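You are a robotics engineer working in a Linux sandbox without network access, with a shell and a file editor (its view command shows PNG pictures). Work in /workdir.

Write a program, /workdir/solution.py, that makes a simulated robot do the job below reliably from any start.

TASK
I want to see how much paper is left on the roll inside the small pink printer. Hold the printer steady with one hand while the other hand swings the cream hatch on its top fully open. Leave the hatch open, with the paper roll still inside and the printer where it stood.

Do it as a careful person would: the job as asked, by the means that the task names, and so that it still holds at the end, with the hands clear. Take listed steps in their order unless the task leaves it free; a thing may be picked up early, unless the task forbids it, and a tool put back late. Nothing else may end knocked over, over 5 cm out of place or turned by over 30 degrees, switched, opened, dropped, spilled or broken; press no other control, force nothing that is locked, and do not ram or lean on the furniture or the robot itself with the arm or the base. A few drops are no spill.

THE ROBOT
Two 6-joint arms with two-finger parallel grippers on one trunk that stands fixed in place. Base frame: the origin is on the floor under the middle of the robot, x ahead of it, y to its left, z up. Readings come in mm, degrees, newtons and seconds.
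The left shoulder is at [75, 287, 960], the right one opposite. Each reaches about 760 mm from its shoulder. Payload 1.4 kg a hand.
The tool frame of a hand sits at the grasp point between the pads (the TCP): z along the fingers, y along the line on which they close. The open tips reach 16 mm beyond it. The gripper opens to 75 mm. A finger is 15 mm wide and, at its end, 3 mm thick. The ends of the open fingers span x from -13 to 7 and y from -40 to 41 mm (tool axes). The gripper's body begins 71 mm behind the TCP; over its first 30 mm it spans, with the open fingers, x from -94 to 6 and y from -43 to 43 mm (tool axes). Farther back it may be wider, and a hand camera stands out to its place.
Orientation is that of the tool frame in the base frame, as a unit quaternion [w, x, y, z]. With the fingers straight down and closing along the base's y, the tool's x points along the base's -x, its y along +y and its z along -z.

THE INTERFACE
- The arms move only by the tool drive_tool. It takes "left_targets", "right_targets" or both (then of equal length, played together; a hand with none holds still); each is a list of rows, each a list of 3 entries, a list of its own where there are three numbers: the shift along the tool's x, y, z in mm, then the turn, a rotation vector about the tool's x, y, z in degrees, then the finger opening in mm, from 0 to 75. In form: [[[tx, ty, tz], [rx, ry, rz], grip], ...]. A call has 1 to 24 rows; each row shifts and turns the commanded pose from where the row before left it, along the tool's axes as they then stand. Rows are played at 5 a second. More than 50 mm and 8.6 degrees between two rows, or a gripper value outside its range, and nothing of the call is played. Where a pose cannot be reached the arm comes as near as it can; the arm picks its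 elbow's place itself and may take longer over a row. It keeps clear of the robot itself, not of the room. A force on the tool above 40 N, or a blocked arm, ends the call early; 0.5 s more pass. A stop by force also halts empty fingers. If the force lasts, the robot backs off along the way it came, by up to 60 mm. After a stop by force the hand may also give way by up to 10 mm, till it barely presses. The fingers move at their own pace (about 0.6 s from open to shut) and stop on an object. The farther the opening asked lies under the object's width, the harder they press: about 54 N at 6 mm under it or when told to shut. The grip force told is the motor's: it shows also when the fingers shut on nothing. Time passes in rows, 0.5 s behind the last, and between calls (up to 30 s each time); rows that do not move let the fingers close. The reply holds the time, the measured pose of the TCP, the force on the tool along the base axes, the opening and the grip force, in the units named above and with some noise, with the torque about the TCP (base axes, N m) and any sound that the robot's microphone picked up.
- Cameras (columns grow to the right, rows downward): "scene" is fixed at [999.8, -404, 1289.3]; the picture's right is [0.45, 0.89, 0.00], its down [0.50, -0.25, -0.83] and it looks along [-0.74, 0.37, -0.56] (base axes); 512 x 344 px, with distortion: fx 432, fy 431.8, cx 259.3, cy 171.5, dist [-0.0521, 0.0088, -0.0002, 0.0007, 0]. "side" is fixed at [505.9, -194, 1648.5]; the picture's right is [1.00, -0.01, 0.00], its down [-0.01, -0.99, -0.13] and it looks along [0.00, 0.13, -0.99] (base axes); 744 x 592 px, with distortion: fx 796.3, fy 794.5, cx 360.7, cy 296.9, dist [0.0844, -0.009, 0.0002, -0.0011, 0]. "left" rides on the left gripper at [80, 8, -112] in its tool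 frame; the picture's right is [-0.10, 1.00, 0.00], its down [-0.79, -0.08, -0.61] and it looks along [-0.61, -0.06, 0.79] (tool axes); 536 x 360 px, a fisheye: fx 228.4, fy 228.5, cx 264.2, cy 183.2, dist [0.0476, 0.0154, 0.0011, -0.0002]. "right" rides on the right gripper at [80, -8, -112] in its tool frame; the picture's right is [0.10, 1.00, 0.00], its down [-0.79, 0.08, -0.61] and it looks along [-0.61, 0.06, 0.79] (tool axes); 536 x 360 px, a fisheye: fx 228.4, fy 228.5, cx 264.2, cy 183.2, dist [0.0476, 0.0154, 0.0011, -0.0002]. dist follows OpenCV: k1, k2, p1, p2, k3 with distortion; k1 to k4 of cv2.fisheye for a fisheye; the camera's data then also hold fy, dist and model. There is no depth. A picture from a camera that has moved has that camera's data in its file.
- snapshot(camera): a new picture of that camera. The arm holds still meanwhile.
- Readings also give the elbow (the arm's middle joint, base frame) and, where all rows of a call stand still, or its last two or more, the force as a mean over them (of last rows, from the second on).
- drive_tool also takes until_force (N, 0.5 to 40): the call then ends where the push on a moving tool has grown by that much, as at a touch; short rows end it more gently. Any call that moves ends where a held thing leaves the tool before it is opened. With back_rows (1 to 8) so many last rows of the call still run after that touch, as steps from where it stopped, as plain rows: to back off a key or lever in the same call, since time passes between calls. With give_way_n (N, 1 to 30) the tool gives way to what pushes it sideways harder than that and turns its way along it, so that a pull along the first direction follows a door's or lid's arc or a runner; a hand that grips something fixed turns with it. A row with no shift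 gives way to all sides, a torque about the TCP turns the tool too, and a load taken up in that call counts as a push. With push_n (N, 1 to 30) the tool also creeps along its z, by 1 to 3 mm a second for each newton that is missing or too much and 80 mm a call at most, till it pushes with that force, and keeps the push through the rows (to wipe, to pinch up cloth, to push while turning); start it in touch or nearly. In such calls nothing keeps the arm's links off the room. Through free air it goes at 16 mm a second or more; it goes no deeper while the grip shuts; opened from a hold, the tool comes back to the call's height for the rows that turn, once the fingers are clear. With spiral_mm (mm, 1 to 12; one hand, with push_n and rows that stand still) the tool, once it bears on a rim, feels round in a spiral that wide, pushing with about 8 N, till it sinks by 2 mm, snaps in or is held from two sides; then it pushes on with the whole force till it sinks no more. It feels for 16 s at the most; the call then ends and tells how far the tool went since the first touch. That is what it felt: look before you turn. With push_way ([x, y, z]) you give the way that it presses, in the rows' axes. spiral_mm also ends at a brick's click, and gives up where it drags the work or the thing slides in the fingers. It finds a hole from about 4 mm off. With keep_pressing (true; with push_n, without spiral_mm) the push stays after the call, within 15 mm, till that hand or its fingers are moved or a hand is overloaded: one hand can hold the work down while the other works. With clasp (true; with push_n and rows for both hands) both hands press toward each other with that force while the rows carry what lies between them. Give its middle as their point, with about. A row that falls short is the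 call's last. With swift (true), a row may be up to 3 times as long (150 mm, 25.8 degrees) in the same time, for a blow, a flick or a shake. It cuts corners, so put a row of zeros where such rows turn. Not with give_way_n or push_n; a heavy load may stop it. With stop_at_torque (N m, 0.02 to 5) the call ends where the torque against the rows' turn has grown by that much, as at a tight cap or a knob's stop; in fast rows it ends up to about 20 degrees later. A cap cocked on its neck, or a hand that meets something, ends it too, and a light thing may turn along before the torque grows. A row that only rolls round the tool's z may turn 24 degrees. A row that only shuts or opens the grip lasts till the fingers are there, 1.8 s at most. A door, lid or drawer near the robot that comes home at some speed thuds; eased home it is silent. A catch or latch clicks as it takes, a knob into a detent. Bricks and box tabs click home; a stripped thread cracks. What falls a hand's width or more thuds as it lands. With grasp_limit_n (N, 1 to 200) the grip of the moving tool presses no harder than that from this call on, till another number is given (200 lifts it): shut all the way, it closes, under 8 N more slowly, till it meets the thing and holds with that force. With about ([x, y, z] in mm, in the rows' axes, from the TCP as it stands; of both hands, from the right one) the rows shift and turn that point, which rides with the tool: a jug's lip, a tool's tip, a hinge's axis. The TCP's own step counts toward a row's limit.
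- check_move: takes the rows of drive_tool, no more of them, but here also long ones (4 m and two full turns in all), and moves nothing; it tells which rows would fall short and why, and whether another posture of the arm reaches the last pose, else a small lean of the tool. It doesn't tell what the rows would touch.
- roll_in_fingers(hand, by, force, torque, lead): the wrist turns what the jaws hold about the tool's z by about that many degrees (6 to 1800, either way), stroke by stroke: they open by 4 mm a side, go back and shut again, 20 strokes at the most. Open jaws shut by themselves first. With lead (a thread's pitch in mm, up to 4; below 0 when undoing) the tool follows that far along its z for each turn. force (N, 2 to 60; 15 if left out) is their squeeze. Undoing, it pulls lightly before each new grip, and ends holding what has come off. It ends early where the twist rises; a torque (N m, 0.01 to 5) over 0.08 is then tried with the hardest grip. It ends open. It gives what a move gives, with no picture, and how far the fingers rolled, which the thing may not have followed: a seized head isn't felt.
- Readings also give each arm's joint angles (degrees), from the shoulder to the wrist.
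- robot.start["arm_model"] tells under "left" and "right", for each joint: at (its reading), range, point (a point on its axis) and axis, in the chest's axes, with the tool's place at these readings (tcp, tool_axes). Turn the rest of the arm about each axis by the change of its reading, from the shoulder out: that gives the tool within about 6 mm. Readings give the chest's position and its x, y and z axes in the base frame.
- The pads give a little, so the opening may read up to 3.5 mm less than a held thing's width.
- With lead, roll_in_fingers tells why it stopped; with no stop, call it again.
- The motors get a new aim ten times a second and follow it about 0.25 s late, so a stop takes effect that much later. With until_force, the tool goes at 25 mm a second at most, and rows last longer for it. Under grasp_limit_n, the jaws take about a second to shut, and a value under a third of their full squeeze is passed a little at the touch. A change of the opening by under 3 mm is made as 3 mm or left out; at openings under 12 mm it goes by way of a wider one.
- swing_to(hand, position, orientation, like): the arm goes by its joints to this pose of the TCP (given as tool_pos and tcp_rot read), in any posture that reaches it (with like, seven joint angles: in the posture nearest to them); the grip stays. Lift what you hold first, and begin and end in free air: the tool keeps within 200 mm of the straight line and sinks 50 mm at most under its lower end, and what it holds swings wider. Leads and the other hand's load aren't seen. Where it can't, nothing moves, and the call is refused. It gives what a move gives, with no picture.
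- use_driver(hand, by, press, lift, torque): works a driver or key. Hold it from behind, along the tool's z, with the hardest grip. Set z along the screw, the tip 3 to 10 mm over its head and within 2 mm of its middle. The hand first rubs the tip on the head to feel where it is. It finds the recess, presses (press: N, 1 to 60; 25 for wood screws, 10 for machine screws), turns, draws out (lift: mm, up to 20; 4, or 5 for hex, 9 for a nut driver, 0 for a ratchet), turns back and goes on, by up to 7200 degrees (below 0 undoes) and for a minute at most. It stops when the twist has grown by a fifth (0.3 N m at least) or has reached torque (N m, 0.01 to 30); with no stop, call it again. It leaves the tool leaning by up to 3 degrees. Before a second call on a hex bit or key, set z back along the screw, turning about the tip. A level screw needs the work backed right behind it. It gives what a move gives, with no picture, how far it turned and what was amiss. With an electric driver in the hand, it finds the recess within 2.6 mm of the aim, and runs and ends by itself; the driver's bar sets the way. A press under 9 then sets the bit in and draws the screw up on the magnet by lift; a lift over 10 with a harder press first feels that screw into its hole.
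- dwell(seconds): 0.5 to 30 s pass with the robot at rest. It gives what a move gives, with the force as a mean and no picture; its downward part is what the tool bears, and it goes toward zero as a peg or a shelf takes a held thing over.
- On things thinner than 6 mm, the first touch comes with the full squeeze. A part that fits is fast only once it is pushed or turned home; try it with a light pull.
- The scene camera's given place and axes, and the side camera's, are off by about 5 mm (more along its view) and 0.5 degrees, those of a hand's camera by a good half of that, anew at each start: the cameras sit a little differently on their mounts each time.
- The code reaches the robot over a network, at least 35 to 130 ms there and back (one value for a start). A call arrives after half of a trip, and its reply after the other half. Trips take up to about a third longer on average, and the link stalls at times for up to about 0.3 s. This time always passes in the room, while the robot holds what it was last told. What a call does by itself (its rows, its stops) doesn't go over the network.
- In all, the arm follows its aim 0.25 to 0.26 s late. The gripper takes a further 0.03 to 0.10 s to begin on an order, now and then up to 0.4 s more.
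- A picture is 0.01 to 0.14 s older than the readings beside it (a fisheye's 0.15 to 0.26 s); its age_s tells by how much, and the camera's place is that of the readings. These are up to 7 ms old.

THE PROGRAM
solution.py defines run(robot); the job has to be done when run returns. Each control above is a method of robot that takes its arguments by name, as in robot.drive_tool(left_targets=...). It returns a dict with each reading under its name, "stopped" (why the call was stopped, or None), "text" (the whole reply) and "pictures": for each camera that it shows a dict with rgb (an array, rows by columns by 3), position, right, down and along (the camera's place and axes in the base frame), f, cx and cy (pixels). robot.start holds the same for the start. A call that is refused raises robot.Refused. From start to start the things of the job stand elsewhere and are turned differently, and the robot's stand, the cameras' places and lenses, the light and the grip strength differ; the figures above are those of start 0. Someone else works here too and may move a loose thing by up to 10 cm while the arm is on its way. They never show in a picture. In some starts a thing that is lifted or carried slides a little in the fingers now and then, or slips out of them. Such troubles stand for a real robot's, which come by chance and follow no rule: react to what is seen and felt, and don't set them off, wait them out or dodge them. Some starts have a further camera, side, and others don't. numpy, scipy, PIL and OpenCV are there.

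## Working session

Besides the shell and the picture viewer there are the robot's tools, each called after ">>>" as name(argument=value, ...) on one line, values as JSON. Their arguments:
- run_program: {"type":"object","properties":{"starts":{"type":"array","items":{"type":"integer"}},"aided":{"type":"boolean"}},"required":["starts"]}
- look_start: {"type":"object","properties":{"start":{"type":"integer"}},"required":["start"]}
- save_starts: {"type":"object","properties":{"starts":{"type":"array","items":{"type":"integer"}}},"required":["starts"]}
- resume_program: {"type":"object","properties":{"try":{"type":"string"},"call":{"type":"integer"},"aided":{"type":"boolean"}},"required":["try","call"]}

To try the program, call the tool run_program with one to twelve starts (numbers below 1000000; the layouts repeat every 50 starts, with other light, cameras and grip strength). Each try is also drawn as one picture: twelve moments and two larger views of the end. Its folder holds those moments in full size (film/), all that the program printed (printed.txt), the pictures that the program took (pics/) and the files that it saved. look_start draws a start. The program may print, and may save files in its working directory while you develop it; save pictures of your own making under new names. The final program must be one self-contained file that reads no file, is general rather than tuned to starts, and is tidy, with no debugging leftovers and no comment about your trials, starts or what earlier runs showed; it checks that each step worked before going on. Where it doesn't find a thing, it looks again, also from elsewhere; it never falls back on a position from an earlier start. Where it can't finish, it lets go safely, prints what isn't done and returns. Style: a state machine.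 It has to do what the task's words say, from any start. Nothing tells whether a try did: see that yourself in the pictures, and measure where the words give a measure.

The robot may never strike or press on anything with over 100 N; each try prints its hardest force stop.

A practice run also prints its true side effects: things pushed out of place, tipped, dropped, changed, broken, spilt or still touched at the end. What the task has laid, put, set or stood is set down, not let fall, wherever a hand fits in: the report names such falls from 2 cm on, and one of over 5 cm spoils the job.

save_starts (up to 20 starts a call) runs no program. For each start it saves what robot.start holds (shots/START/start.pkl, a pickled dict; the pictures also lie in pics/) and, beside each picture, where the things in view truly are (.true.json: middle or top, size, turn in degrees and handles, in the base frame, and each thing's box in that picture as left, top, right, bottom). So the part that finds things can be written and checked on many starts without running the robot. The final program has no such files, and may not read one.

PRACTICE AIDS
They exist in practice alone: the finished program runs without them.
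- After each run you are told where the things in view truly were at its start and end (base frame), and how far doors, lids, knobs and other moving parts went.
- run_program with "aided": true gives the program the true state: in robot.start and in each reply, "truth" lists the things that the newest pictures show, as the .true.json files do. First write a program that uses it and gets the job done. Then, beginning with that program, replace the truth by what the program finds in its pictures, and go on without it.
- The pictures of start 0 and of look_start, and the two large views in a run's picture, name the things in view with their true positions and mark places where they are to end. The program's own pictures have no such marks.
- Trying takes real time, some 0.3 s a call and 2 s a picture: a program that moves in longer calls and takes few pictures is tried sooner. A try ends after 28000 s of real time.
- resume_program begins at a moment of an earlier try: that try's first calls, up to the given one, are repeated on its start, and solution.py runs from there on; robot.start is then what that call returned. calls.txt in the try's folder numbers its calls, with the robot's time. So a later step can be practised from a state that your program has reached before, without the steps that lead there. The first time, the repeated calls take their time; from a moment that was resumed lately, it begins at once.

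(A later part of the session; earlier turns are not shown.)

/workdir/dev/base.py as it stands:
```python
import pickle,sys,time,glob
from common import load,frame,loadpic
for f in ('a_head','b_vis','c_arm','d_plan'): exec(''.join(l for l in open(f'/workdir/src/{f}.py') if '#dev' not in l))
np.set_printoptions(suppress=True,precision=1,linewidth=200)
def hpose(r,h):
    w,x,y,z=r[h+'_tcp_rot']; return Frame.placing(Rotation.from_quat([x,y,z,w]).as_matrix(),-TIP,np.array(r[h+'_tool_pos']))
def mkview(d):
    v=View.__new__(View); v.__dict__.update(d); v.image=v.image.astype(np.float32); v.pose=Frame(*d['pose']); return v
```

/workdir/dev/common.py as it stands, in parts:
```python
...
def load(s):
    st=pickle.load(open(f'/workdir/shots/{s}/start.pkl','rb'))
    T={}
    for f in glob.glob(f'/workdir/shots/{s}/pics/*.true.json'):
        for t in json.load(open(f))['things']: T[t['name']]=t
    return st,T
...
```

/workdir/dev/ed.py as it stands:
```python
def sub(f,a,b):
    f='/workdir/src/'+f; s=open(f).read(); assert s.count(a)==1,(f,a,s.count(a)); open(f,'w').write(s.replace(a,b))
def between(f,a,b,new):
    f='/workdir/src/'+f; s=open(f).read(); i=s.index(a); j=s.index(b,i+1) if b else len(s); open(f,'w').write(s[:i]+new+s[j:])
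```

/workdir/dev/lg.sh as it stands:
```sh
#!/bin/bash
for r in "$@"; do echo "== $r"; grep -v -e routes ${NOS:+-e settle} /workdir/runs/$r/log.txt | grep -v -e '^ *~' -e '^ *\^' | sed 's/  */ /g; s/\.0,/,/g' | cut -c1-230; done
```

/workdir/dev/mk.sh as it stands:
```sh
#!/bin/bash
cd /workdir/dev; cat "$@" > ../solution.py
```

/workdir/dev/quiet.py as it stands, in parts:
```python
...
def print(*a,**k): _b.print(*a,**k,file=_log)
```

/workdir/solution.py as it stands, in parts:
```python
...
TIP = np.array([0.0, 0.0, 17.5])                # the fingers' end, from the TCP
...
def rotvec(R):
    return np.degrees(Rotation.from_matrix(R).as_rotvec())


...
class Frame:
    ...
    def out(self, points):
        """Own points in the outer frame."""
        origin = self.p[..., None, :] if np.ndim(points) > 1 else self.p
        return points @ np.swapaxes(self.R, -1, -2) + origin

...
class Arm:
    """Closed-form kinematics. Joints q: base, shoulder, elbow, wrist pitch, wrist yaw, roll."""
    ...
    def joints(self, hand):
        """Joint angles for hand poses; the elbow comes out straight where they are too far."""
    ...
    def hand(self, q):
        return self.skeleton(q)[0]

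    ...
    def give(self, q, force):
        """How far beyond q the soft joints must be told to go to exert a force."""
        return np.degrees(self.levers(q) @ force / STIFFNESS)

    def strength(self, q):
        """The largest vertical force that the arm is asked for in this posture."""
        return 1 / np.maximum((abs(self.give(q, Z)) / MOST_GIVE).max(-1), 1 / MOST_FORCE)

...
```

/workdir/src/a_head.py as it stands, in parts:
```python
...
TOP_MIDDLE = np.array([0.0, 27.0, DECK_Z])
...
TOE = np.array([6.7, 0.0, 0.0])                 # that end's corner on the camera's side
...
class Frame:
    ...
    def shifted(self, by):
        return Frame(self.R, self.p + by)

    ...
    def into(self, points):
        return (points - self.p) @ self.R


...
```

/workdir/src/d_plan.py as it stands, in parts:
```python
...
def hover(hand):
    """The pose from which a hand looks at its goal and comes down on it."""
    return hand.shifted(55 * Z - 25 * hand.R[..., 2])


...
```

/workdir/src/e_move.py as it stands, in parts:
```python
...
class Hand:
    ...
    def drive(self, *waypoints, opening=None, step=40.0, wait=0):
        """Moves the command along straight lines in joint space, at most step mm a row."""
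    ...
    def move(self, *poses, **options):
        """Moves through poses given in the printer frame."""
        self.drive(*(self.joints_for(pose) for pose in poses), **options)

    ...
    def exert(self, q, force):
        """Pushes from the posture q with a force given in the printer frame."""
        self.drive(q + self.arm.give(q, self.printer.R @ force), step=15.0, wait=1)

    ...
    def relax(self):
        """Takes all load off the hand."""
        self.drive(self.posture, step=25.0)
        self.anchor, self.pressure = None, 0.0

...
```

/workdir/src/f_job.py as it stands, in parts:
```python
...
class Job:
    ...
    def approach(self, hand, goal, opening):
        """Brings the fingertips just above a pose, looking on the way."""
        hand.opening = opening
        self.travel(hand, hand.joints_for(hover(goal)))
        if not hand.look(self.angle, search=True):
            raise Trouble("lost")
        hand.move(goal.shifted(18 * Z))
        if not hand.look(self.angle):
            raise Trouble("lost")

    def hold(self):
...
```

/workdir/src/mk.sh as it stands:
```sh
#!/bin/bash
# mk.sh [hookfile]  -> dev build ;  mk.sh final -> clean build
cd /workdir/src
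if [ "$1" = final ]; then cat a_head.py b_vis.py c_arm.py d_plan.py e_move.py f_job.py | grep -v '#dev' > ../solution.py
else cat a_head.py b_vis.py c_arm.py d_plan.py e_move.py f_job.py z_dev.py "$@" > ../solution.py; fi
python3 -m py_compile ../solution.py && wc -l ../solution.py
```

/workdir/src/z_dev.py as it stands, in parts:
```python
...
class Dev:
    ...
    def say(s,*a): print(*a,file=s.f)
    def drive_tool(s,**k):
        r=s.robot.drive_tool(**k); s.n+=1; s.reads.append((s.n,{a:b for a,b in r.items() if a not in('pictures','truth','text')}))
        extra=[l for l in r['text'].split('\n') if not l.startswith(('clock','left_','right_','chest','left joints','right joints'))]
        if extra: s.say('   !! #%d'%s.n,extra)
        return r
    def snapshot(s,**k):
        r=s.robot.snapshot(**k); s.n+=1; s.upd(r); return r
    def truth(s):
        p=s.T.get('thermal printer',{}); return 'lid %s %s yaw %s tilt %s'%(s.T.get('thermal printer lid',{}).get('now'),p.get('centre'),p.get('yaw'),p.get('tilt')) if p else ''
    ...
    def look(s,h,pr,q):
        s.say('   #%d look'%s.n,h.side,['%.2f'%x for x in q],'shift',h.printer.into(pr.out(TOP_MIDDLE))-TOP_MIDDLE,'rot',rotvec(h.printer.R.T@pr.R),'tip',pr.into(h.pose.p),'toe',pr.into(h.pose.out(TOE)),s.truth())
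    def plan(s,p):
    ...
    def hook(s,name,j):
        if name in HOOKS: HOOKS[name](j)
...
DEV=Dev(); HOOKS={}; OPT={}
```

```bash
cd /workdir; NOS=1 dev/lg.sh $(cd runs; ls -d 011_*)
```

```text
== 011_start11
STATE find
STATE choose
 plan right 90 (36, 44) 105.0 hold [-38.7 10.4 54.2] az -12 tilt 58 score 96
STATE hold
 #6 look left ['0.91', '0.91'] shift [0.4 0.2 5.1] rot [-1.9 -0.1 1.5] tip [-58.9 17.3 121.8] toe [-57.4 23.8 122. ] lid -0.0 [500, -41, 778.0] yaw -32.0 tilt 0
 #8 look left ['0.94'] shift [-0.1 1.6 0.8] rot [ 0. -0.3 0.2] tip [-40.2 12.2 73.7] toe [-38.8 18.7 73.7] lid -0.0 [500, -41, 778.0] yaw -32.0 tilt 0
 #12 look left ['0.91'] shift [-0.4 0. 0.2] rot [-0.1 -0.2 -0.1] tip [-41.7 9. 47.3] toe [-40.3 15.6 47.3] lid -0.0 [500, -41, 778.0] yaw -32.0 tilt 0
STATE pinch
 #14 look right ['0.91', '0.91'] shift [ 4.5 1.2 -5.6] rot [-2.7 -0.8 0.3] tip [ -3.3 6.2 135.9] toe [ -3.4 0.9 131.8] lid -0.0 [500, -41, 778.0] yaw -32.0 tilt 0
 #16 look right ['0.86'] shift [-1.7 2.3 2.1] rot [-0. -0.2 0. ] tip [ 1.7 23.3 73.6] toe [ 1.7 17.8 69.7] lid -0.0 [500, -41, 778.0] yaw -32.0 tilt 0
 #24 look right ['0.81'] shift [0.1 0.5 0.2] rot [ 0. 0.1 -0.1] tip [-0.1 29.3 56.3] toe [-0.1 23.9 52.3] lid -0.0 [500, -41, 778.0] yaw -32.0 tilt 0
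STATE unlatch
 #26 pull 4.0 ang 1.1 r 58.6 x 0.4 F [-0. -0.1 3.9] w 27.2 | H [ 0.2 0.4 -20.1] [ -7.1 -2.3 -12.4] 
 #27 pull 5.5 ang 1.4 r 58.4 x 0.7 F [-0.1 -0.1 5.3] w 27.2 | H [ 0.4 0.5 -20.2] [ -7.1 -2.4 -12.4] 
 #28 pull 7.0 ang 1.9 r 58.2 x 0.6 F [-0.1 -0.2 6.8] w 27.2 | H [ 0.4 0.5 -20.2] [ -7.1 -2.4 -12.4] 
 #29 pull 8.5 ang 2.1 r 57.9 x 0.8 F [-0. -0.2 8.2] w 27.2 | H [ 0.4 0.5 -20.2] [ -7.1 -2.4 -12.4] 
 !! #30 ['stops so far: 1', 'stopped in row 4 (left hand): the arm was blocked; the commanded pose is now the measured one']
TROUBLE stopped in row 4 (left hand): the arm was blocked; the commanded pose is now the measured one
STATE back_off
 !! #31 ['stops so far: 1']
 !! #32 ['stops so far: 1']
 !! #33 ['stops so far: 1']
 !! #34 ['stops so far: 1']
 !! #35 ['stops so far: 1']
 #39 cams lid -0.0 [500, -41, 778.0] yaw -32.0 tilt 0
STATE inspect
STATE hold
 !! #40 ['stops so far: 1']
 #41 look left ['0.88', '0.87'] shift [ 0.1 1.7 -0.5] rot [0.1 0.3 0.3] tip [-64.2 11.4 103.6] toe [-62.8 17.9 103.5] lid -0.0 [500, -41, 778.0] yaw -32.0 tilt 0
 !! #42 ['stops so far: 1']
 #43 look left ['0.92'] shift [0.5 0.8 0.6] rot [ 0.1 -0.3 0. ] tip [-52.1 9.7 56.4] toe [-50.6 16.2 56.2] lid -0.0 [500, -41, 778.0] yaw -32.0 tilt 0
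 !! #44 ['stops so far: 1']
 !! #45 ['stops so far: 1']
 !! #46 ['stops so far: 1']
 #47 look left ['0.91'] shift [-0.9 -2.6 0.5] rot [-0.3 -0.7 -0.5] tip [-43.2 11.2 45.2] toe [-41.9 17.8 45.2] lid -0.0 [500, -41, 778.0] yaw -32.0 tilt 0
STATE pinch
 !! #48 ['stops so far: 1']
 #49 look right ['0.91', '0.91'] shift [ 3. -4. -0.6] rot [ 0. -0.1 -0.2] tip [ -3.8 17.6 123.5] toe [ -3.8 12.2 119.6] lid -0.0 [500, -41, 778.0] yaw -32.0 tilt 0
 !! #50 ['stops so far: 1']
 #51 look right ['0.87'] shift [-1.1 1.8 0.4] rot [-0.1 0. -0.1] tip [ 1.7 27.1 79.7] toe [ 1.7 21.7 75.8] lid -0.0 [500, -41, 778.0] yaw -32.0 tilt 0
 !! #52 ['stops so far: 1']
 !! #53 ['stops so far: 1']
 !! #54 ['stops so far: 1']
 #55 look right ['0.83'] shift [-1. 2. 0.3] rot [ 0.1 -0.1 0. ] tip [-0.1 28.1 56.4] toe [-0.1 22.6 52.5] lid -0.0 [500, -41, 778.0] yaw -32.0 tilt 0
STATE unlatch
 !! #56 ['stops so far: 2', 'stopped in row 7 (left hand): the arm was blocked; the commanded pose is now the measured one']
TROUBLE stopped in row 7 (left hand): the arm was blocked; the commanded pose is now the measured one
STATE back_off
 !! #57 ['stops so far: 2']
 !! #58 ['stops so far: 2']
 !! #59 ['stops so far: 2']
 !! #60 ['stops so far: 2']
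 !! #61 ['stops so far: 2']
 #65 cams lid -0.0 [500, -41, 778.0] yaw -32.0 tilt 0
STATE inspect
STATE hold
 !! #66 ['stops so far: 2']
 #67 look left ['0.90', '0.90'] shift [ 1. 1.9 -0.6] rot [0.4 1. 0.3] tip [-66.7 12.1 104.8] toe [-65.3 18.6 104.7] lid -0.0 [500, -41, 778.0] yaw -32.0 tilt 0
 !! #68 ['stops so far: 2']
 #69 look left ['0.91'] shift [-0.2 -1.5 -0.1] rot [-0.1 -0.3 -0. ] tip [-49.7 9.6 57.4] toe [-48.2 16.1 57.2] lid -0.0 [500, -41, 778.0] yaw -32.0 tilt 0
 !! #70 ['stops so far: 2']
 !! #71 ['stops so far: 2']
 !! #72 ['stops so far: 2']
 !! #73 ['stops so far: 2']
 !! #74 ['stops so far: 2']
 !! #75 ['stops so far: 2']
 #76 look left ['0.93'] shift [-1. 0.8 0.7] rot [-0.4 -1. 0. ] tip [-43. 7.9 45.9] toe [-41.5 14.4 45.8] lid -0.0 [500, -41, 778.0] yaw -32.0 tilt 0
STATE pinch
 !! #77 ['stops so far: 2']
 #78 look right ['0.89', '0.89'] shift [ 1.7 -4. -0.8] rot [-0.1 0.3 0.1] tip [ -4.1 16.5 123.7] toe [ -4.1 11. 119.9] lid -0.0 [500, -41, 778.0] yaw -32.0 tilt 0
 !! #79 ['stops so far: 2']
 #80 look right ['0.87'] shift [-2.1 2.8 0.2] rot [-0.1 -0.2 -0. ] tip [ 2.5 27.3 80.4] toe [ 2.5 21.9 76.4] lid -0.0 [500, -41, 778.0] yaw -32.0 tilt 0
 !! #81 ['stops so far: 2']
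 !! #82 ['stops so far: 2']
 !! #83 ['stops so far: 2']
 #84 look right ['0.83'] shift [-0.8 1.5 0.6] rot [ 0.1 -0. 0. ] tip [-0.1 28.1 56.3] toe [-0.1 22.7 52.3] lid -0.0 [500, -41, 779.0] yaw -32.0 tilt 0
STATE unlatch
 !! #85 ['stops so far: 3', 'stopped in row 7 (left hand): the arm was blocked; the commanded pose is now the measured one']
TROUBLE stopped in row 7 (left hand): the arm was blocked; the commanded pose is now the measured one
clock 87.9 calls 85
== 011_start24
STATE find
STATE choose
 plan left 90 (29, 37) 105.0 hold [26.9 5.9 54.2] az 156 tilt 58 score 106
STATE hold
 #6 look right ['0.87', '0.87'] shift [-3.1 -0.5 2. ] rot [-2.4 1.6 -0.9] tip [ 50.7 -3.7 122.3] toe [ 48. -9.9 122. ] lid -0.0 [484, 30, 778.0] yaw -81.0 tilt 0
 #8 look right ['0.86'] shift [ 1.1 0.5 -0.5] rot [-0.3 -0.2 0.1] tip [27.4 1.6 75.4] toe [24.7 -4.5 75.3] lid -0.0 [484, 30, 778.0] yaw -81.0 tilt 0
 #13 look right ['0.80'] shift [2.2 1.3 1.6] rot [-0.2 -0.3 0.1] tip [25.1 3.9 48.6] toe [22.3 -2.2 48.6] lid -0.0 [484, 30, 778.0] yaw -81.0 tilt 0
STATE pinch
 #15 look left ['0.95', '0.95'] shift [ 3.1 -0.9 3.6] rot [ 0.9 1. -2.9] tip [ -6.9 15. 130.7] toe [ -6.6 9.1 127.6] lid -0.0 [484, 30, 778.0] yaw -81.0 tilt 0
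 #17 look left ['0.91'] shift [-1.3 0.7 0.6] rot [ 0.2 -0. 0.1] tip [ 3.7 28.4 82.2] toe [ 3.8 22.5 78.9] lid -0.0 [484, 30, 778.0] yaw -81.0 tilt 0
 #22 look left ['0.83'] shift [-0.2 -0.4 0.1] rot [-0.1 0.2 0.3] tip [ 0.1 28. 56.1] toe [ 0.1 22.2 52.9] lid -0.0 [484, 31, 778.0] yaw -81.0 tilt 0
STATE unlatch
 #24 pull 4.0 ang 1.4 r 58.8 x 0.3 F [0.1 0. 3.6] w 27.1 | H [ 0.3 -0.3 -19.4] [-0.9 -3.7 -8.9] 
 #25 pull 5.5 ang 2.1 r 59.3 x 1.9 F [-0.1 0.1 4.9] w 27.1 | H [ 0.3 -0.3 -19.4] [-0.9 -3.7 -8.9] 
 #26 pull 7.0 ang 2.0 r 58.3 x 0.8 F [ 0. -0. 6.6] w 27.1 | H [ 0.3 -0.4 -19.4] [-1. -3.8 -8.9] 
 #27 pull 8.5 ang 2.3 r 58.1 x 0.9 F [0. 0. 8.] w 27.1 | H [ 0.3 -0.3 -19.4] [-0.9 -3.8 -8.9] 
 #29 pull 10.0 ang 2.8 r 58.8 x 1.6 F [-0.1 -0.1 9.3] w 27.1 | H [ 0.7 -0.8 -25.7] [ 0.1 -7.3 -16.4] 
 #30 pull 11.5 ang 3.4 r 57.8 x 0.9 F [ 0.1 -0.1 10.7] w 27.1 | H [ 0.7 -0.8 -25.7] [ 0.1 -7.3 -16.4] 
 #32 pull 13.0 ang 3.9 r 58.0 x 1.6 F [ 0. 0. 12.] w 27.1 | H [ 0.7 -0.8 -25.7] [ 0.1 -7.3 -16.4] lid 0.2 [484, 31, 778.0] yaw -81.0 tilt 0
 #33 pull 14.5 ang 4.0 r 57.9 x 1.7 F [ 0. 0.1 13.5] w 27.1 | H [ 0.7 -0.8 -25.7] [ 0.2 -7.3 -16.4] 
 #35 pull 16.0 ang 4.5 r 58.2 x 2.5 F [-0.1 0. 14.9] w 27.1 | H [ 0.7 -0.9 -29.5] [ 0.4 -7.7 -17.4] 
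 #36 pull 17.5 ang 4.7 r 57.7 x 1.6 F [ 0. -0. 16.3] w 27.1 | H [ 0.7 -0.9 -29.5] [ 0.4 -7.7 -17.4] 
 #38 pull 19.0 ang 40.4 r 61.2 x 1.9 F [1.8 1.4 8.9] w 27.6 | H [ 0.8 -1. -29.4] [ 0.6 -7.5 -17.5] lid 46.6 [484, 31, 778.0] yaw -81.0 tilt 0
STATE swing
 #41 pull 0 ang 73.8 r 61.2 x -3.4 F [ 0.3 2.5 -0.2] w 26.9 | H [ 0.8 -1. -29.4] [ 0.5 -7.5 -17.5] lid 70.8 [484, 31, 778.0] yaw -81.0 tilt 0
 #43 pull 0 ang 88.5 r 61.4 x -4.4 F [ 0.4 3.6 -1.7] w 27.1 | H [ 0.8 -1. -29.4] [ 0.5 -7.5 -17.5] lid 85.5 [484, 31, 778.0] yaw -81.0 tilt 0
 #45 pull 0 ang 88.6 r 61.8 x -4.5 F [ 0.4 3.7 -1.7] w 27.1 | H [ 0.8 -1. -29.4] [ 0.5 -7.5 -17.5] lid 85.5 [484, 31, 778.0] yaw -81.0 tilt 0
STATE let_go
 #52 cams lid 85.8 [484, 31, 778.0] yaw -81.0 tilt 0
STATE inspect
STATE hold
STATE pinch
 #54 look left ['0.97', '0.96'] shift [-2.9 -1.3 1.8] rot [-0.2 0.1 -0.1] tip [ 2. 72.2 177.5] toe [ 1.9 66.7 173.7] lid 85.8 [484, 31, 778.0] yaw -81.0 tilt 0
 #56 look left ['0.85'] shift [-1.8 2.6 -1.4] rot [-0.5 0.5 0.4] tip [ 5. 83.6 140.9] toe [ 5. 78.3 136.9] lid 85.8 [484, 31, 778.0] yaw -81.0 tilt 0
 #67 look left ['0.89'] shift [ 0.8 -0.8 -1.1] rot [ 0.6 0. -0.4] tip [ -0.4 88. 112.9] toe [ -0.4 82.5 109.1] lid 85.0 [484, 31, 778.0] yaw -81.0 tilt 0
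STATE swing
 #70 pull 0 ang 89.4 r 60.1 x -1.2 F [ 0.2 3.5 -1.3] w 27.1 | H [ 0.8 -1. -29.4] [ 0.6 -7.5 -17.5] lid 87.3 [484, 31, 778.0] yaw -81.0 tilt 0
 #72 pull 0 ang 89.9 r 60.9 x -1.0 F [ 0.2 3.6 -1.5] w 27.1 | H [ 0.8 -1. -29.4] [ 0.6 -7.5 -17.5] lid 87.8 [484, 31, 778.0] yaw -81.0 tilt 0
STATE let_go
 #79 cams lid 88.1 [484, 31, 778.0] yaw -81.0 tilt 0
STATE inspect
STATE hold
STATE pinch
 #81 look left ['0.96', '0.96'] shift [ 1.1 -1.4 3.1] rot [-0.1 -0.1 0. ] tip [ -2.5 76.4 176.7] toe [ -2.6 70.9 172.9] lid 88.1 [484, 31, 778.0] yaw -81.0 tilt 0
 #83 look left ['0.87'] shift [-1.3 3.1 -1. ] rot [-0.2 -0.1 0.7] tip [ 3.3 86.2 138. ] toe [ 3.2 80.8 134. ] lid 88.1 [484, 31, 778.0] yaw -81.0 tilt 0
 #92 look left ['0.73'] shift [ 0.3 -0.7 -1.1] rot [ 0.4 0.2 -0.3] tip [ -0.3 90.4 111.7] toe [ -0.2 84.9 107.8] lid 96.9 [484, 31, 778.0] yaw -81.0 tilt 0
TROUBLE the fingers missed the tab
STATE back_off
 #101 cams lid 96.9 [484, 31, 778.0] yaw -81.0 tilt 0
STATE inspect
STATE hold
 #103 look right ['0.85', '0.85'] shift [ 1.2 -2.4 -1. ] rot [-0. -0.1 -0.3] tip [ 44. -1.5 114.8] toe [ 41.3 -7.6 114.9] lid 96.9 [484, 31, 778.0] yaw -81.0 tilt 0
 #105 look right ['0.87'] shift [-2.9 -0.1 -1.7] rot [-0. 0.2 0.2] tip [30.2 7. 79.7] toe [27.5 0.9 79.6] lid 96.9 [484, 31, 778.0] yaw -81.0 tilt 0
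 #109 look right ['0.81'] shift [1.4 1.4 1.4] rot [-0.3 0. 0.2] tip [25.6 3.2 49.9] toe [22.8 -2.9 49.8] lid 96.9 [484, 31, 778.0] yaw -81.0 tilt 0
STATE pinch
 #111 look left ['0.95', '0.95'] shift [-0.5 -1.9 2.1] rot [-0.2 -0.1 -0.7] tip [ -0.4 83.1 182.9] toe [ -0.3 77.7 179. ] lid 96.9 [484, 31, 778.0] yaw -81.0 tilt 0
 #113 look left ['0.88'] shift [-0.9 1.1 -1.8] rot [-0.3 0.2 1. ] tip [ 4.1 96.8 139.2] toe [ 4.1 91.4 135.2] lid 97.0 [484, 31, 778.0] yaw -81.0 tilt 0
 #122 look left ['0.80'] shift [ 0.6 0.3 -0.4] rot [ 0.5 0. -0.2] tip [ 3. 97.5 108.6] toe [ 3. 92. 104.7] lid 105.0 [485, 31, 778.0] yaw -81.0 tilt 0
TROUBLE the fingers missed the tab
STATE back_off
 #131 cams lid 105.0 [485, 31, 778.0] yaw -81.0 tilt 0
STATE inspect
STATE withdraw
 #136 cams lid 105.0 [485, 31, 778.0] yaw -81.0 tilt 0
 #143 cams lid 105.0 [485, 31, 778.0] yaw -81.0 tilt 0
clock 116.1 calls 143
== 011_start3
STATE find
STATE choose
 plan right -90 (43, 43) 105.0 hold [17. -1.5 56.8] az 180 tilt 58 score 107
STATE hold
 #6 look left ['0.11', '0.81'] shift [ -9.7 -18.5 -0.8] rot [-8.7 0.9 -5.2] tip [ 49.9 11.6 129. ] toe [ 51.2 17.9 127. ] lid -0.0 [609, 58, 778.0] yaw 105.0 tilt 0
 #8 look left ['0.82'] shift [ 2.6 2.9 -3.2] rot [-0.3 0. -0.4] tip [15.6 -3.2 83.4] toe [17.4 2.6 80.6] lid -0.0 [609, 58, 778.0] yaw 105.0 tilt 0
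 #15 look left ['0.66', '0.66'] shift [ 1.6 3.2 -0.1] rot [0.1 0. 0. ] tip [17.8 -5. 51.6] toe [19.5 0.9 48.7] lid -0.0 [609, 58, 778.0] yaw 105.0 tilt 0
STATE pinch
 #17 look right ['0.94', '0.94'] shift [ -2. -15.3 0.1] rot [-0.7 -0.7 -0.8] tip [ 2.5 56.1 130.5] toe [ 2.3 61.1 126. ] lid -0.0 [609, 58, 778.0] yaw 105.0 tilt 0
 #19 look right ['0.84'] shift [-1.8 -2.6 1.9] rot [-0.9 -0.2 0.1] tip [ 3. 25.7 75.3] toe [ 3. 30.7 70.8] lid -0.0 [609, 58, 778.0] yaw 105.0 tilt 0
 #25 look right ['0.78'] shift [ 1.4 2.2 -1.5] rot [ 0.4 0.2 -0.1] tip [-0.1 17.8 59. ] toe [-0.1 22.7 54.4] lid -0.0 [609, 58, 778.0] yaw 105.0 tilt 0
STATE unlatch
 #27 pull 4.0 ang 1.7 r 60.1 x 1.1 F [0.1 0.6 3.5] w 27.0 | H [ -0.3 0.1 -19.8] [ 1.8 -2.6 -8.2] 
 #28 pull 5.5 ang 2.1 r 60.3 x 1.0 F [0.1 0.9 5. ] w 27.0 | H [ -0.3 0.1 -19.8] [ 1.8 -2.6 -8.2] 
 #29 pull 7.0 ang 2.5 r 60.6 x 1.5 F [0.1 1.2 6.4] w 27.0 | H [ -0.3 0.1 -19.8] [ 1.8 -2.6 -8.2] 
 #30 pull 8.5 ang 3.0 r 60.8 x 1.6 F [0. 1.7 7.8] w 27.0 | H [ -0.3 0.1 -19.8] [ 1.8 -2.6 -8.2] 
 #32 pull 10.0 ang 3.3 r 61.1 x 1.4 F [-0. 2.4 9.3] w 27.0 | H [ -0.3 0.1 -26.6] [ 3.4 0.2 -12.4] 
 #33 pull 11.5 ang 3.9 r 61.6 x 1.7 F [-0. 2.7 10.7] w 27.0 | H [ -0.3 0.1 -26.6] [ 3.4 0.2 -12.4] 
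 #35 pull 13.0 ang 4.2 r 61.7 x 1.8 F [-0.1 3.5 12.3] w 27.0 | H [ -0.3 0.1 -26.6] [ 3.4 0.2 -12.4] lid 0.2 [609, 58, 778.0] yaw 105.0 tilt 0
 #36 pull 14.5 ang 4.7 r 61.9 x 1.5 F [-0.1 3.8 13.7] w 27.0 | H [ -0.3 0.1 -26.6] [ 3.4 0.2 -12.3] 
 #38 pull 16.0 ang 21.5 r 64.3 x 1.0 F [ 1.2 -1.2 9.6] w 27.0 | H [ 0.5 0.5 -29.9] [ 4. 2.7 -18.3] 
 #40 pull 17.5 ang 24.6 r 64.4 x 1.3 F [ 1.5 -2.4 10. ] w 27.0 | H [ 0.5 0.5 -29.9] [ 4. 2.8 -18.3] lid 21.3 [609, 58, 778.0] yaw 105.0 tilt 0
STATE swing
 !! #42 ['stopped in row 4 (right hand): the held thing left the tool; the commanded pose is now the measured one']
TROUBLE stopped in row 4 (right hand): the held thing left the tool; the commanded pose is now the measured one
STATE back_off
 #51 cams lid 27.2 [609, 58, 778.0] yaw 105.0 tilt 0
STATE inspect
STATE hold
 #53 look left ['0.80', '0.80'] shift [-1.4 -6.4 2.6] rot [0.6 0.5 0.3] tip [ 39.6 9.9 112.4] toe [ 41.4 15.8 109.7] lid 27.2 [609, 58, 778.0] yaw 105.0 tilt 0
 #55 look left ['0.74'] shift [-0.6 2.8 -2.3] rot [-0.2 -0.3 -0.2] tip [20.2 -4. 80.9] toe [22. 1.8 78.1] lid 27.2 [609, 58, 778.0] yaw 105.0 tilt 0
 #60 look left ['0.67', '0.68'] shift [ 2.3 3.6 -0.1] rot [ 0.8 -0.3 -0.1] tip [18. -5.3 52.1] toe [19.7 0.5 49.2] lid 27.2 [609, 58, 778.0] yaw 105.0 tilt 0
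STATE pinch
 #62 look right ['0.92', '0.92'] shift [-1.6 0.4 -1. ] rot [ 0.7 -0.1 0.1] tip [ 4.8 48.1 165.1] toe [ 4.7 52.9 160.4] lid 27.1 [609, 58, 778.0] yaw 105.0 tilt 0
 #64 look right ['0.93'] shift [ 0. -1.7 2.1] rot [-0.5 -0.2 0.2] tip [ 2.2 32.8 102.6] toe [ 2.2 37.7 98.1] lid 27.1 [609, 58, 778.0] yaw 105.0 tilt 0
 #75 look right ['0.90'] shift [ 1.7 1.5 -0.7] rot [ 0.3 -0. 0.3] tip [-0. 27.9 83.7] toe [ 0. 32.8 79.1] lid 27.1 [609, 58, 779.0] yaw 105.0 tilt 0
STATE swing
 #78 pull 0 ang 45.4 r 59.3 x 1.4 F [-0.5 4.3 3.1] w 27.0 | H [ -0.2 0.1 -11.4] [ 1. -3.8 -4.6] lid 44.3 [609, 58, 778.0] yaw 105.0 tilt 0
 #80 pull 0 ang 63.6 r 59.8 x 1.6 F [-0.4 4.3 2.5] w 27.0 | H [ -0.2 0.1 -11.4] [ 1. -3.8 -4.6] lid 62.1 [609, 58, 778.0] yaw 105.0 tilt 0
 #82 pull 0 ang 81.3 r 59.4 x 1.5 F [-0.4 4.3 1.9] w 27.0 | H [ -0.2 0.1 -11.4] [ 1. -3.8 -4.6] lid 79.7 [609, 58, 778.0] yaw 105.0 tilt 0
 #84 pull 0 ang 86.8 r 59.4 x 1.8 F [-0.5 5.2 2. ] w 27.0 | H [ -0.2 0.1 -11.4] [ 1. -3.8 -4.6] lid 84.9 [609, 58, 778.0] yaw 105.0 tilt 0
 #86 pull 0 ang 86.8 r 59.2 x 1.8 F [-0.4 5.2 2. ] w 27.0 | H [ -0.2 0.1 -11.4] [ 1. -3.8 -4.6] lid 85.0 [609, 58, 778.0] yaw 105.0 tilt 0
STATE let_go
 #93 cams lid 84.9 [609, 58, 778.0] yaw 105.0 tilt 0
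STATE inspect
STATE hold
STATE pinch
 #95 look right ['0.96', '0.96'] shift [-2.1 1.6 -2. ] rot [ 0.5 0.5 -0.3] tip [ 2. 95.8 192.3] toe [ 2. 100.6 187.6] lid 84.9 [609, 58, 778.0] yaw 105.0 tilt 0
 #97 look right ['0.90'] shift [ 0.1 -2.9 1.1] rot [-0.2 -0.5 0.3] tip [ 3.8 80.8 139.3] toe [ 3.8 85.6 134.6] lid 84.9 [609, 58, 778.0] yaw 105.0 tilt 0
 #101 look right ['0.87'] shift [ 0.2 0.4 -1.1] rot [ 0.3 -0.2 0.5] tip [ 0.9 76.6 114. ] toe [ 1. 81.5 109.4] lid 84.8 [609, 58, 778.0] yaw 105.0 tilt 0
STATE swing
 #104 pull 0 ang 89.9 r 60.0 x 3.1 F [-0.4 3.6 1.1] w 27.0 | H [ -0.1 0.2 -11.4] [ 1. -3.8 -4.7] lid 88.5 [609, 58, 778.0] yaw 105.0 tilt 0
 #106 pull 0 ang 90.0 r 59.8 x 3.1 F [-0.3 3.9 1.4] w 27.0 | H [ -0.1 0.2 -11.4] [ 1. -3.8 -4.7] lid 88.5 [609, 58, 778.0] yaw 105.0 tilt 0
STATE let_go
 #113 cams lid 91.0 [609, 58, 778.0] yaw 105.0 tilt 0
STATE inspect
STATE hold
STATE pinch
 #115 look right ['0.95', '0.96'] shift [0.2 1.6 1.5] rot [-0.3 0.8 -0.9] tip [ -3.8 99.9 178.5] toe [ -3.9 104.9 174. ] lid 91.0 [609, 58, 778.0] yaw 105.0 tilt 0
 #117 look right ['0.91'] shift [ 0.7 -0.3 -0.7] rot [ 0.1 -0.2 0.1] tip [ 0.7 85.4 138.3] toe [ 0.7 90.2 133.7] lid 91.0 [609, 58, 778.0] yaw 105.0 tilt 0
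 #128 look right ['0.76'] shift [ 0.1 -0.6 0.6] rot [-1.1 -0.6 0.9] tip [ 2. 83.5 111.9] toe [ 2. 88.5 107.4] lid 105.0 [609, 58, 778.0] yaw 105.0 tilt 0
TROUBLE the fingers missed the tab
STATE back_off
 #137 cams lid 105.0 [609, 58, 778.0] yaw 105.0 tilt 0
STATE inspect
STATE withdraw
 #142 cams lid 105.0 [609, 58, 778.0] yaw 105.0 tilt 0
 #149 cams lid 105.0 [609, 58, 778.0] yaw 105.0 tilt 0
clock 127.3 calls 149
== 011_start7
STATE find
STATE choose
 plan right -90 (36, 36) 105.0 hold [15.5 0.1 56.8] az 156 tilt 58 score 107
STATE hold
 #6 look left ['0.20', '0.76'] shift [-5.3 8.4 10.8] rot [-2.2 4.9 -1.7] tip [ 35.5 -24.9 119.7] toe [ 39.5 -20.1 117.2] lid -0.0 [492, -3, 778.0] yaw 143.0 tilt 0
 #8 look left ['0.69', '0.69'] shift [3. 2.1 1.8] rot [-0.1 0.1 0.1] tip [11.4 -6.2 77.3] toe [15.4 -1.6 74.4] lid -0.0 [492, -3, 778.0] yaw 143.0 tilt 0
 #14 look left ['0.68', '0.67'] shift [ 1.3 -1.5 1.1] rot [-0.3 0.2 1. ] tip [15.7 1.5 51.4] toe [19.8 6.1 48.7] lid -0.0 [492, -3, 778.0] yaw 143.0 tilt 0
STATE pinch
 #16 look right ['0.15', '0.96'] shift [ 1.5 14.1 -17.1] rot [ 5.6 -5.8 -1.4] tip [ 7. 33.3 147.1] toe [ 6.5 38.3 142.7] lid -0.0 [492, -3, 778.0] yaw 143.0 tilt 0
 #18 look right ['0.25', '0.90'] shift [-7.7 -5.2 4.5] rot [-0.5 -0.2 -0.7] tip [ 8.3 29.3 68.8] toe [ 8.2 34.8 64.9] lid -0.0 [492, -3, 778.0] yaw 143.0 tilt 0
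 #29 look right ['0.92'] shift [ 0.1 -0.7 0.5] rot [0.1 0.2 0.2] tip [ 0. 19.5 56.5] toe [ 0.1 24.9 52.5] lid -0.0 [492, -3, 778.0] yaw 143.0 tilt 0
STATE unlatch
 #31 pull 4.0 ang 0.8 r 61.0 x -0.2 F [-0.1 1.2 3.9] w 27.3 | H [ 1. -0.5 -18.8] [ 4.4 3. -10.4] 
 #32 pull 5.5 ang 1.0 r 61.2 x -0.6 F [-0.1 1.6 5.3] w 27.3 | H [ 1.1 -0.6 -18.8] [ 4.3 3.1 -10.4] 
 #33 pull 7.0 ang 1.1 r 61.1 x -0.9 F [-0.1 2.1 6.8] w 27.3 | H [ 1.1 -0.6 -18.8] [ 4.3 3.1 -10.4] 
 #34 pull 8.5 ang 1.2 r 61.5 x -0.7 F [-0.2 2.5 8.2] w 27.3 | H [ 1.1 -0.6 -18.8] [ 4.3 3.1 -10.4] 
 #36 pull 10.0 ang 1.4 r 61.7 x -0.9 F [-0.1 3. 9.7] w 27.3 | H [ 2.5 -1.1 -24.9] [ 7.1 4.6 -15.4] 
 #37 pull 11.5 ang 1.6 r 62.0 x -1.0 F [-0.2 3.2 11.1] w 27.3 | H [ 2.5 -1.1 -24.9] [ 7.1 4.6 -15.4] 
 #39 pull 13.0 ang 1.8 r 62.2 x -1.0 F [-0.2 3.7 12.5] w 27.3 | H [ 2.5 -1.1 -24.9] [ 7.1 4.6 -15.4] lid 0.2 [492, -3, 778.0] yaw 143.0 tilt 0
 #40 pull 14.5 ang 1.9 r 62.4 x -1.1 F [-0.2 4.1 14. ] w 27.3 | H [ 2.5 -1.1 -24.9] [ 7.1 4.7 -15.5] 
 !! #41 ['stops so far: 1', 'stopped in row 3 (left hand): the arm was blocked; the commanded pose is now the measured one']
TROUBLE stopped in row 3 (left hand): the arm was blocked; the commanded pose is now the measured one
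STATE back_off
 !! #42 ['stops so far: 1']
 !! #43 ['stops so far: 1']
 !! #44 ['stops so far: 1']
 !! #45 ['stops so far: 1']
 !! #46 ['stops so far: 1']
 #50 cams lid -0.0 [491, -3, 778.0] yaw 143.0 tilt 0
STATE inspect
STATE hold
 !! #51 ['stops so far: 1']
 #52 look left ['0.79', '0.79'] shift [-4.2 -1.8 0.5] rot [ 0.7 0.1 -0.7] tip [46.9 -3.1 99.3] toe [51.1 1.6 96.9] lid -0.0 [491, -3, 778.0] yaw 143.0 tilt 0
 !! #53 ['stops so far: 1']
 #54 look left ['0.71'] shift [ 3. 5.2 -1.8] rot [ 0.1 -0.4 -0.2] tip [24.9 -7.5 59.2] toe [29. -2.9 56.5] lid -0.0 [491, -3, 778.0] yaw 143.0 tilt 0
 !! #55 ['stops so far: 1']
 !! #56 ['stops so far: 1']
 !! #57 ['stops so far: 1']
 !! #58 ['stops so far: 1']
 !! #59 ['stops so far: 1']
 #60 look left ['0.68', '0.68'] shift [1.7 0.3 0.7] rot [-1. 1.5 0.2] tip [15.1 -0.8 50.4] toe [19.2 3.8 47.9] lid -0.0 [491, -3, 778.0] yaw 143.0 tilt 0
STATE pinch
 !! #61 ['stops so far: 1']
 #62 look right ['0.96', '0.96'] shift [6.5 6.5 0.3] rot [ 0.3 -0.3 -0. ] tip [ -5.1 30.5 125.9] toe [ -5. 35.9 122. ] lid -0.0 [491, -3, 778.0] yaw 143.0 tilt 0
 !! #63 ['stops so far: 1']
 #64 look right ['0.92'] shift [-3. -4.3 -0.8] rot [-0.2 0.1 0.2] tip [ 2.8 23.6 81.3] toe [ 2.8 29. 77.3] lid -0.0 [491, -3, 778.0] yaw 143.0 tilt 0
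 !! #65 ['stops so far: 1']
 !! #66 ['stops so far: 1']
 !! #67 ['stops so far: 1']
 !! #68 ['stops so far: 1']
 !! #69 ['stops so far: 1']
 !! #70 ['stops so far: 1']
 !! #71 ['stops so far: 1']
 !! #72 ['stops so far: 1']
 !! #73 ['stops so far: 1']
 #74 look right ['0.94'] shift [-2.3 -2. 0.5] rot [ 0. 0.2 -0.3] tip [ 0.1 20.8 56.6] toe [ 0. 26.2 52.6] lid -0.0 [491, -3, 778.0] yaw 143.0 tilt 0
STATE unlatch
 !! #75 ['stops so far: 1']
 !! #76 ['stops so far: 1']
 #76 pull 4.0 ang 0.4 r 60.5 x -0.5 F [-0. 1.3 4. ] w 27.3 | H [ 0.1 0.2 -19. ] [ 3.8 -0.6 -11. ] 
 !! #77 ['stops so far: 1']
 #77 pull 5.5 ang 0.6 r 60.7 x -0.6 F [-0.1 1.7 5.4] w 27.3 | H [ 0.1 0.2 -19. ] [ 3.8 -0.6 -11. ] 
 !! #78 ['stops so far: 1']
 #78 pull 7.0 ang 1.0 r 60.7 x -2.0 F [-0.1 1.9 6.6] w 27.3 | H [ 0.1 0.2 -19. ] [ 3.8 -0.6 -11. ] 
 !! #79 ['stops so far: 1']
 #79 pull 8.5 ang 1.1 r 61.2 x -1.5 F [-0.1 2.4 8.2] w 27.3 | H [ 0.1 0.2 -19. ] [ 3.8 -0.6 -11. ] 
 !! #80 ['stops so far: 2', 'stopped in row 5 (left hand): the arm was blocked; the commanded pose is now the measured one']
TROUBLE stopped in row 5 (left hand): the arm was blocked; the commanded pose is now the measured one
STATE back_off
 !! #81 ['stops so far: 2']
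 !! #82 ['stops so far: 2']
 !! #83 ['stops so far: 2']
 !! #84 ['stops so far: 2']
 !! #85 ['stops so far: 2']
 #89 cams lid -0.0 [491, -3, 778.0] yaw 143.0 tilt 0
STATE inspect
STATE hold
 !! #90 ['stops so far: 2']
 #91 look left ['0.78', '0.78'] shift [-4.6 -4. 1.5] rot [ 0.5 -1.1 0.1] tip [ 46.9 -2.4 101.9] toe [51. 2.2 99.3] lid -0.0 [491, -3, 778.0] yaw 143.0 tilt 0
 !! #92 ['stops so far: 2']
 #93 look left ['0.73'] shift [ 2.9 3.9 -2.5] rot [ 0.5 -0.3 -0.2] tip [22.6 -8. 61.5] toe [26.7 -3.4 58.8] lid -0.0 [491, -3, 778.0] yaw 143.0 tilt 0
 !! #94 ['stops so far: 2']
 !! #95 ['stops so far: 2']
 !! #96 ['stops so far: 2']
 !! #97 ['stops so far: 2']
 !! #98 ['stops so far: 2']
 #99 look left ['0.71'] shift [ 1.4 -0.1 1. ] rot [-0.4 1.2 -0.3] tip [17.8 1. 51.3] toe [21.9 5.7 48.8] lid -0.0 [491, -3, 778.0] yaw 143.0 tilt 0
STATE pinch
 !! #100 ['stops so far: 2']
 #101 look right ['0.96', '0.96'] shift [6.2 6.1 0.6] rot [ 0.2 -0.5 0.1] tip [ -5.1 30.4 124.3] toe [ -5.1 35.9 120.4] lid -0.0 [491, -3, 778.0] yaw 143.0 tilt 0
 !! #102 ['stops so far: 2']
 #103 look right ['0.91'] shift [-3.1 -4.3 -0.5] rot [-0.4 0.1 0.1] tip [ 0.3 22.5 80.2] toe [ 0.3 27.9 76.2] lid -0.0 [491, -3, 778.0] yaw 143.0 tilt 0
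 !! #104 ['stops so far: 2']
 !! #105 ['stops so far: 2']
 !! #106 ['stops so far: 2']
 !! #107 ['stops so far: 2']
 #108 look right ['0.94'] shift [-2.1 -2.2 -0.2] rot [-0.1 0.2 -0.1] tip [ 0. 21. 56.8] toe [ 0. 26.4 52.8] lid -0.0 [491, -3, 778.0] yaw 143.0 tilt 0
STATE unlatch
 !! #109 ['stops so far: 2']
 !! #110 ['stops so far: 2']
 #110 pull 4.0 ang 0.9 r 60.1 x -0.9 F [-0. 1. 3.7] w 27.3 | H [ 0.6 -0.1 -18.7] [ 6.3 1.5 -10.4] 
 !! #111 ['stops so far: 2']
 #111 pull 5.5 ang 1.0 r 60.2 x -1.2 F [0. 1.3 5.2] w 27.3 | H [ 0.6 -0.1 -18.7] [ 6.4 1.6 -10.4] 
 !! #112 ['stops so far: 2']
 #112 pull 7.0 ang 1.0 r 60.2 x -2.4 F [0.1 1.7 6.6] w 27.3 | H [ 0.6 -0.1 -18.7] [ 6.4 1.6 -10.4] 
 !! #113 ['stops so far: 2']
 #113 pull 8.5 ang 1.2 r 60.5 x -2.1 F [0. 2.2 8.1] w 27.3 | H [ 0.6 -0.1 -18.7] [ 6.4 1.6 -10.4] 
 !! #114 ['stops so far: 2']
 !! #115 ['stops so far: 2']
 #115 pull 10.0 ang 1.5 r 60.6 x -2.5 F [0. 2.6 9.5] w 27.3 | H [ 2.5 -0.8 -23.9] [ 9.7 2.9 -17.4] 
 !! #116 ['stops so far: 2']
 #116 pull 11.5 ang 1.6 r 60.6 x -2.6 F [ 0. 3. 11.] w 27.3 | H [ 2.4 -0.8 -23.9] [ 9.6 2.9 -17.3] 
 !! #117 ['stops so far: 2']
 #118 pull 13.0 ang 1.7 r 60.8 x -2.4 F [ 0.1 3.5 12.5] w 27.3 | H [ 2.4 -0.8 -23.9] [ 9.6 2.9 -17.3] lid 0.2 [491, -3, 779.0] yaw 143.0 tilt 0
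 !! #119 ['stops so far: 2']
 #119 pull 14.5 ang 1.9 r 61.1 x -2.6 F [ 0.1 3.8 13.9] w 27.3 | H [ 2.4 -0.8 -23.9] [ 9.7 2.9 -17.3] 
 !! #120 ['stops so far: 3', 'stopped in row 3 (left hand): the arm was blocked; the commanded pose is now the measured one']
TROUBLE stopped in row 3 (left hand): the arm was blocked; the commanded pose is now the measured one
clock 119.9 calls 120
```

```bash
cd /workdir/dev; grep -l push_n ../runs/*/solution.py; head -c 600 ../runs/011_start7/calls.txt; cat > lg.sh <<'E'
#!/bin/bash
for r in "$@"; do echo "== $r"; grep -v -e routes -e "\['stops so far: [0-9]*'\]" ${NOS:+-e settle} ${NOL:+-e look} /workdir/runs/$r/log.txt | grep -v -e '^ *~' -e '^ *\^' | sed 's/  */ /g; s/\.0,/,/g; s/\[ /[/g; s/ \]/]/g' | cut -c1-200; done
E
cat > t.py <<'E'
from base import *
for r,side,seq in (('011_start11','left',[(25,20.8),(30,99)]),('011_start7','left',[(30,20.8),(35,28),(41,99)]),('011_start24','right',[(28,28),(34,99)]),('011_start3','left',[(31,28),(37,99)])):
    L=pickle.load(open(f'../runs/{r}/log.pkl','rb')); R=dict(L['reads']); st,_=load(int(r.split('start')[1])); a=Arm(st,side)
    n0=[v['n'] for v in L['views'] if v['cam']==side][2]-2
    q0=a.joints(hpose(R[n0],side))
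    for n,F in seq:
        F=min(F,a.strength(q0)); c=q0+a.give(q0,-F*Z); m=n if not R[n]['stopped'] else max(k for k in R if k<n)
        q=a.joints(hpose(R[m],side)); A,B=a.hand(c),a.hand(q)
        print(r,n,'%.1f'%F,c-q,'mm %.0f deg %.0f'%(np.linalg.norm(A.out(-TIP)-B.out(-TIP)),np.linalg.norm(rotvec(A.R@B.R.T))),R[m][side+'_force'],bool(R[n]['stopped']))
E
python3 t.py
```

```text
1 1.9 s drive_tool
2 3.4 s drive_tool
3 3.5 s snapshot
4 5.2 s snapshot
5 10.3 s drive_tool
6 10.5 s snapshot
7 11.8 s drive_tool
8 11.9 s snapshot
9 13.2 s drive_tool
10 14.0 s drive_tool
11 14.9 s drive_tool
12 15.7 s drive_tool
13 17.8 s drive_tool
14 17.9 s snapshot
15 20.8 s drive_tool
16 21.0 s snapshot
17 22.3 s drive_tool
18 22.4 s snapshot
19 23.5 s drive_tool
20 24.5 s drive_tool
21 25.3 s drive_tool
22 26.2 s drive_tool
23 27.1 s drive_tool
24 27.9 s drive_tool
25 28.8 s drive_tool
26 29.6 s drive_tool
27 30.5 s drive_tool
28 32.0 s drive_tool
29 32.1 s snapshot
30 34.1 s drive_tool011_start11 25 20.8 [ 0.2  7.   4.7 24.6 -1.9 -4.1] mm 198 deg 37 [0.9, 0.9, 19.4] False
011_start11 30 24.6 [ 0.2  8.4  5.6 29.4 -2.4 -4.9] mm 234 deg 44 [0.4, 0.7, 19.2] True
011_start7 30 20.8 [ 0.1  6.5  4.7 16.9  7.7  3.9] mm 150 deg 28 [1.0, -2.5, 17.8] False
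011_start7 35 28.0 [ 0.2  8.4  6.1 23.6 10.4  5.4] mm 199 deg 37 [4.2, -4.3, 22.4] False
011_start7 41 32.0 [ 0.2  9.8  7.  27.1 12.   6.1] mm 228 deg 43 [3.5, -3.7, 22.8] True
011_start24 28 28.0 [ -0.2   9.1   4.9  13.8 -18.1  -5.5] mm 173 deg 31 [2.5, 1.6, 24.6] False
011_start24 34 32.0 [ -0.1  10.4   5.8  15.6 -20.9  -6.2] mm 198 deg 35 [3.9, 1.1, 27.7] False
011_start3 31 28.0 [-0.2 10.3  6.4  9.4 18.2  5.1] mm 189 deg 29 [-3.0, -1.5, 25.4] False
011_start3 37 32.0 [-0.2 11.6  6.4 11.7 20.9  5.9] mm 211 deg 33 [2.5, -1.5, 27.5] False
```

```bash
cd /workdir/dev; cat > t.py <<'E'
from ed import *
sub('f_job.py',"""            hand.look(self.angle)
        return self.pinch""","""            hand.look(self.angle)
            DEV.hook('held', self) #dev
        return self.pinch""")
sub('z_dev.py',"'left joints','right joints')","'stops so far')")
sub('z_dev.py',"""        s.say('   #%d look'%s.n,h.side,['%.2f'%x for x in q],'shift',h.printer.into(pr.out(TOP_MIDDLE))-TOP_MIDDLE,'rot',rotvec(h.printer.R.T@pr.R),'tip',pr.into(h.pose.p),'toe',pr.into(h.pose.out(TOE)),s.truth())""",
"""        s.say('   #%d look'%s.n,h.side[0],'%.2f'%max(q),'d',h.printer.into(pr.out(TOP_MIDDLE))-TOP_MIDDLE,'%.0f'%np.linalg.norm(rotvec(h.printer.R.T@pr.R)),'toe',pr.into(h.arm.hand(h.posture).out(TOE)))""")
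sub('z_dev.py',"""    def snapshot(s,**k):""","""    def swing_to(s,**k):
        r=s.robot.swing_to(**k); s.n+=1; s.reads.append((s.n,{a:b for a,b in r.items() if a not in('pictures','truth','text')})); return r
    def snapshot(s,**k):""")
E
python3 t.py; cd ../src; cat > x1.py <<'E'
def _bias(h,tag):
    c=h.command; e=[]
    for sg in (1,-1):
        h.drive(c+sg*np.array([2,-2,-2,4,4,4.]),c); e.append(h.command-h.q)
    DEV.say(tag,np.mean(e,0),np.abs(e[0]-e[1])/2)
def _held(j):
    h=j.holder; q=h.anchor
    for F in np.arange(20,38,1.):
        c=q+h.arm.give(q,-F*h.printer.R@Z); A,B=h.arm.hand(c),h.pose; last=(F,c-h.q,'mm %.0f deg %.1f'%(np.linalg.norm(A.out(-TIP)-B.out(-TIP)),np.linalg.norm(rotvec(A.R@B.R.T))),j.rig.reading[h.side+'_force'])
        before=h.q
        try: h.exert(q,-F*Z)
        except Trouble as t: DEV.say('blocked',*last,'after-before',h.q-before); h.command=before; break
        ok=last
    DEV.say('last ok',*ok)
    h.relax(); here=h.local; h.move(here.shifted(15*Z),hover(here).shifted(30*Z))
    _bias(h,'bias')
    pose=h.arm.hand(h.command); x,y,z,w=Rotation.from_matrix(pose.R).as_quat()
    j.rig.reading=DEV.swing_to(hand=h.side,position=pose.out(-TIP).tolist(),orientation=[w,x,y,z],like=j.rig.reading[h.side+'_joint angles'])
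    DEV.say('swung',h.command-h.q,j.rig.reading['text'][:300])
    _bias(h,'bias after swing'); _bias(j.opener,'other')
    raise ValueError
HOOKS.update(held=_held)
E
./mk.sh x1.py
```

```text
1054 ../solution.py
```

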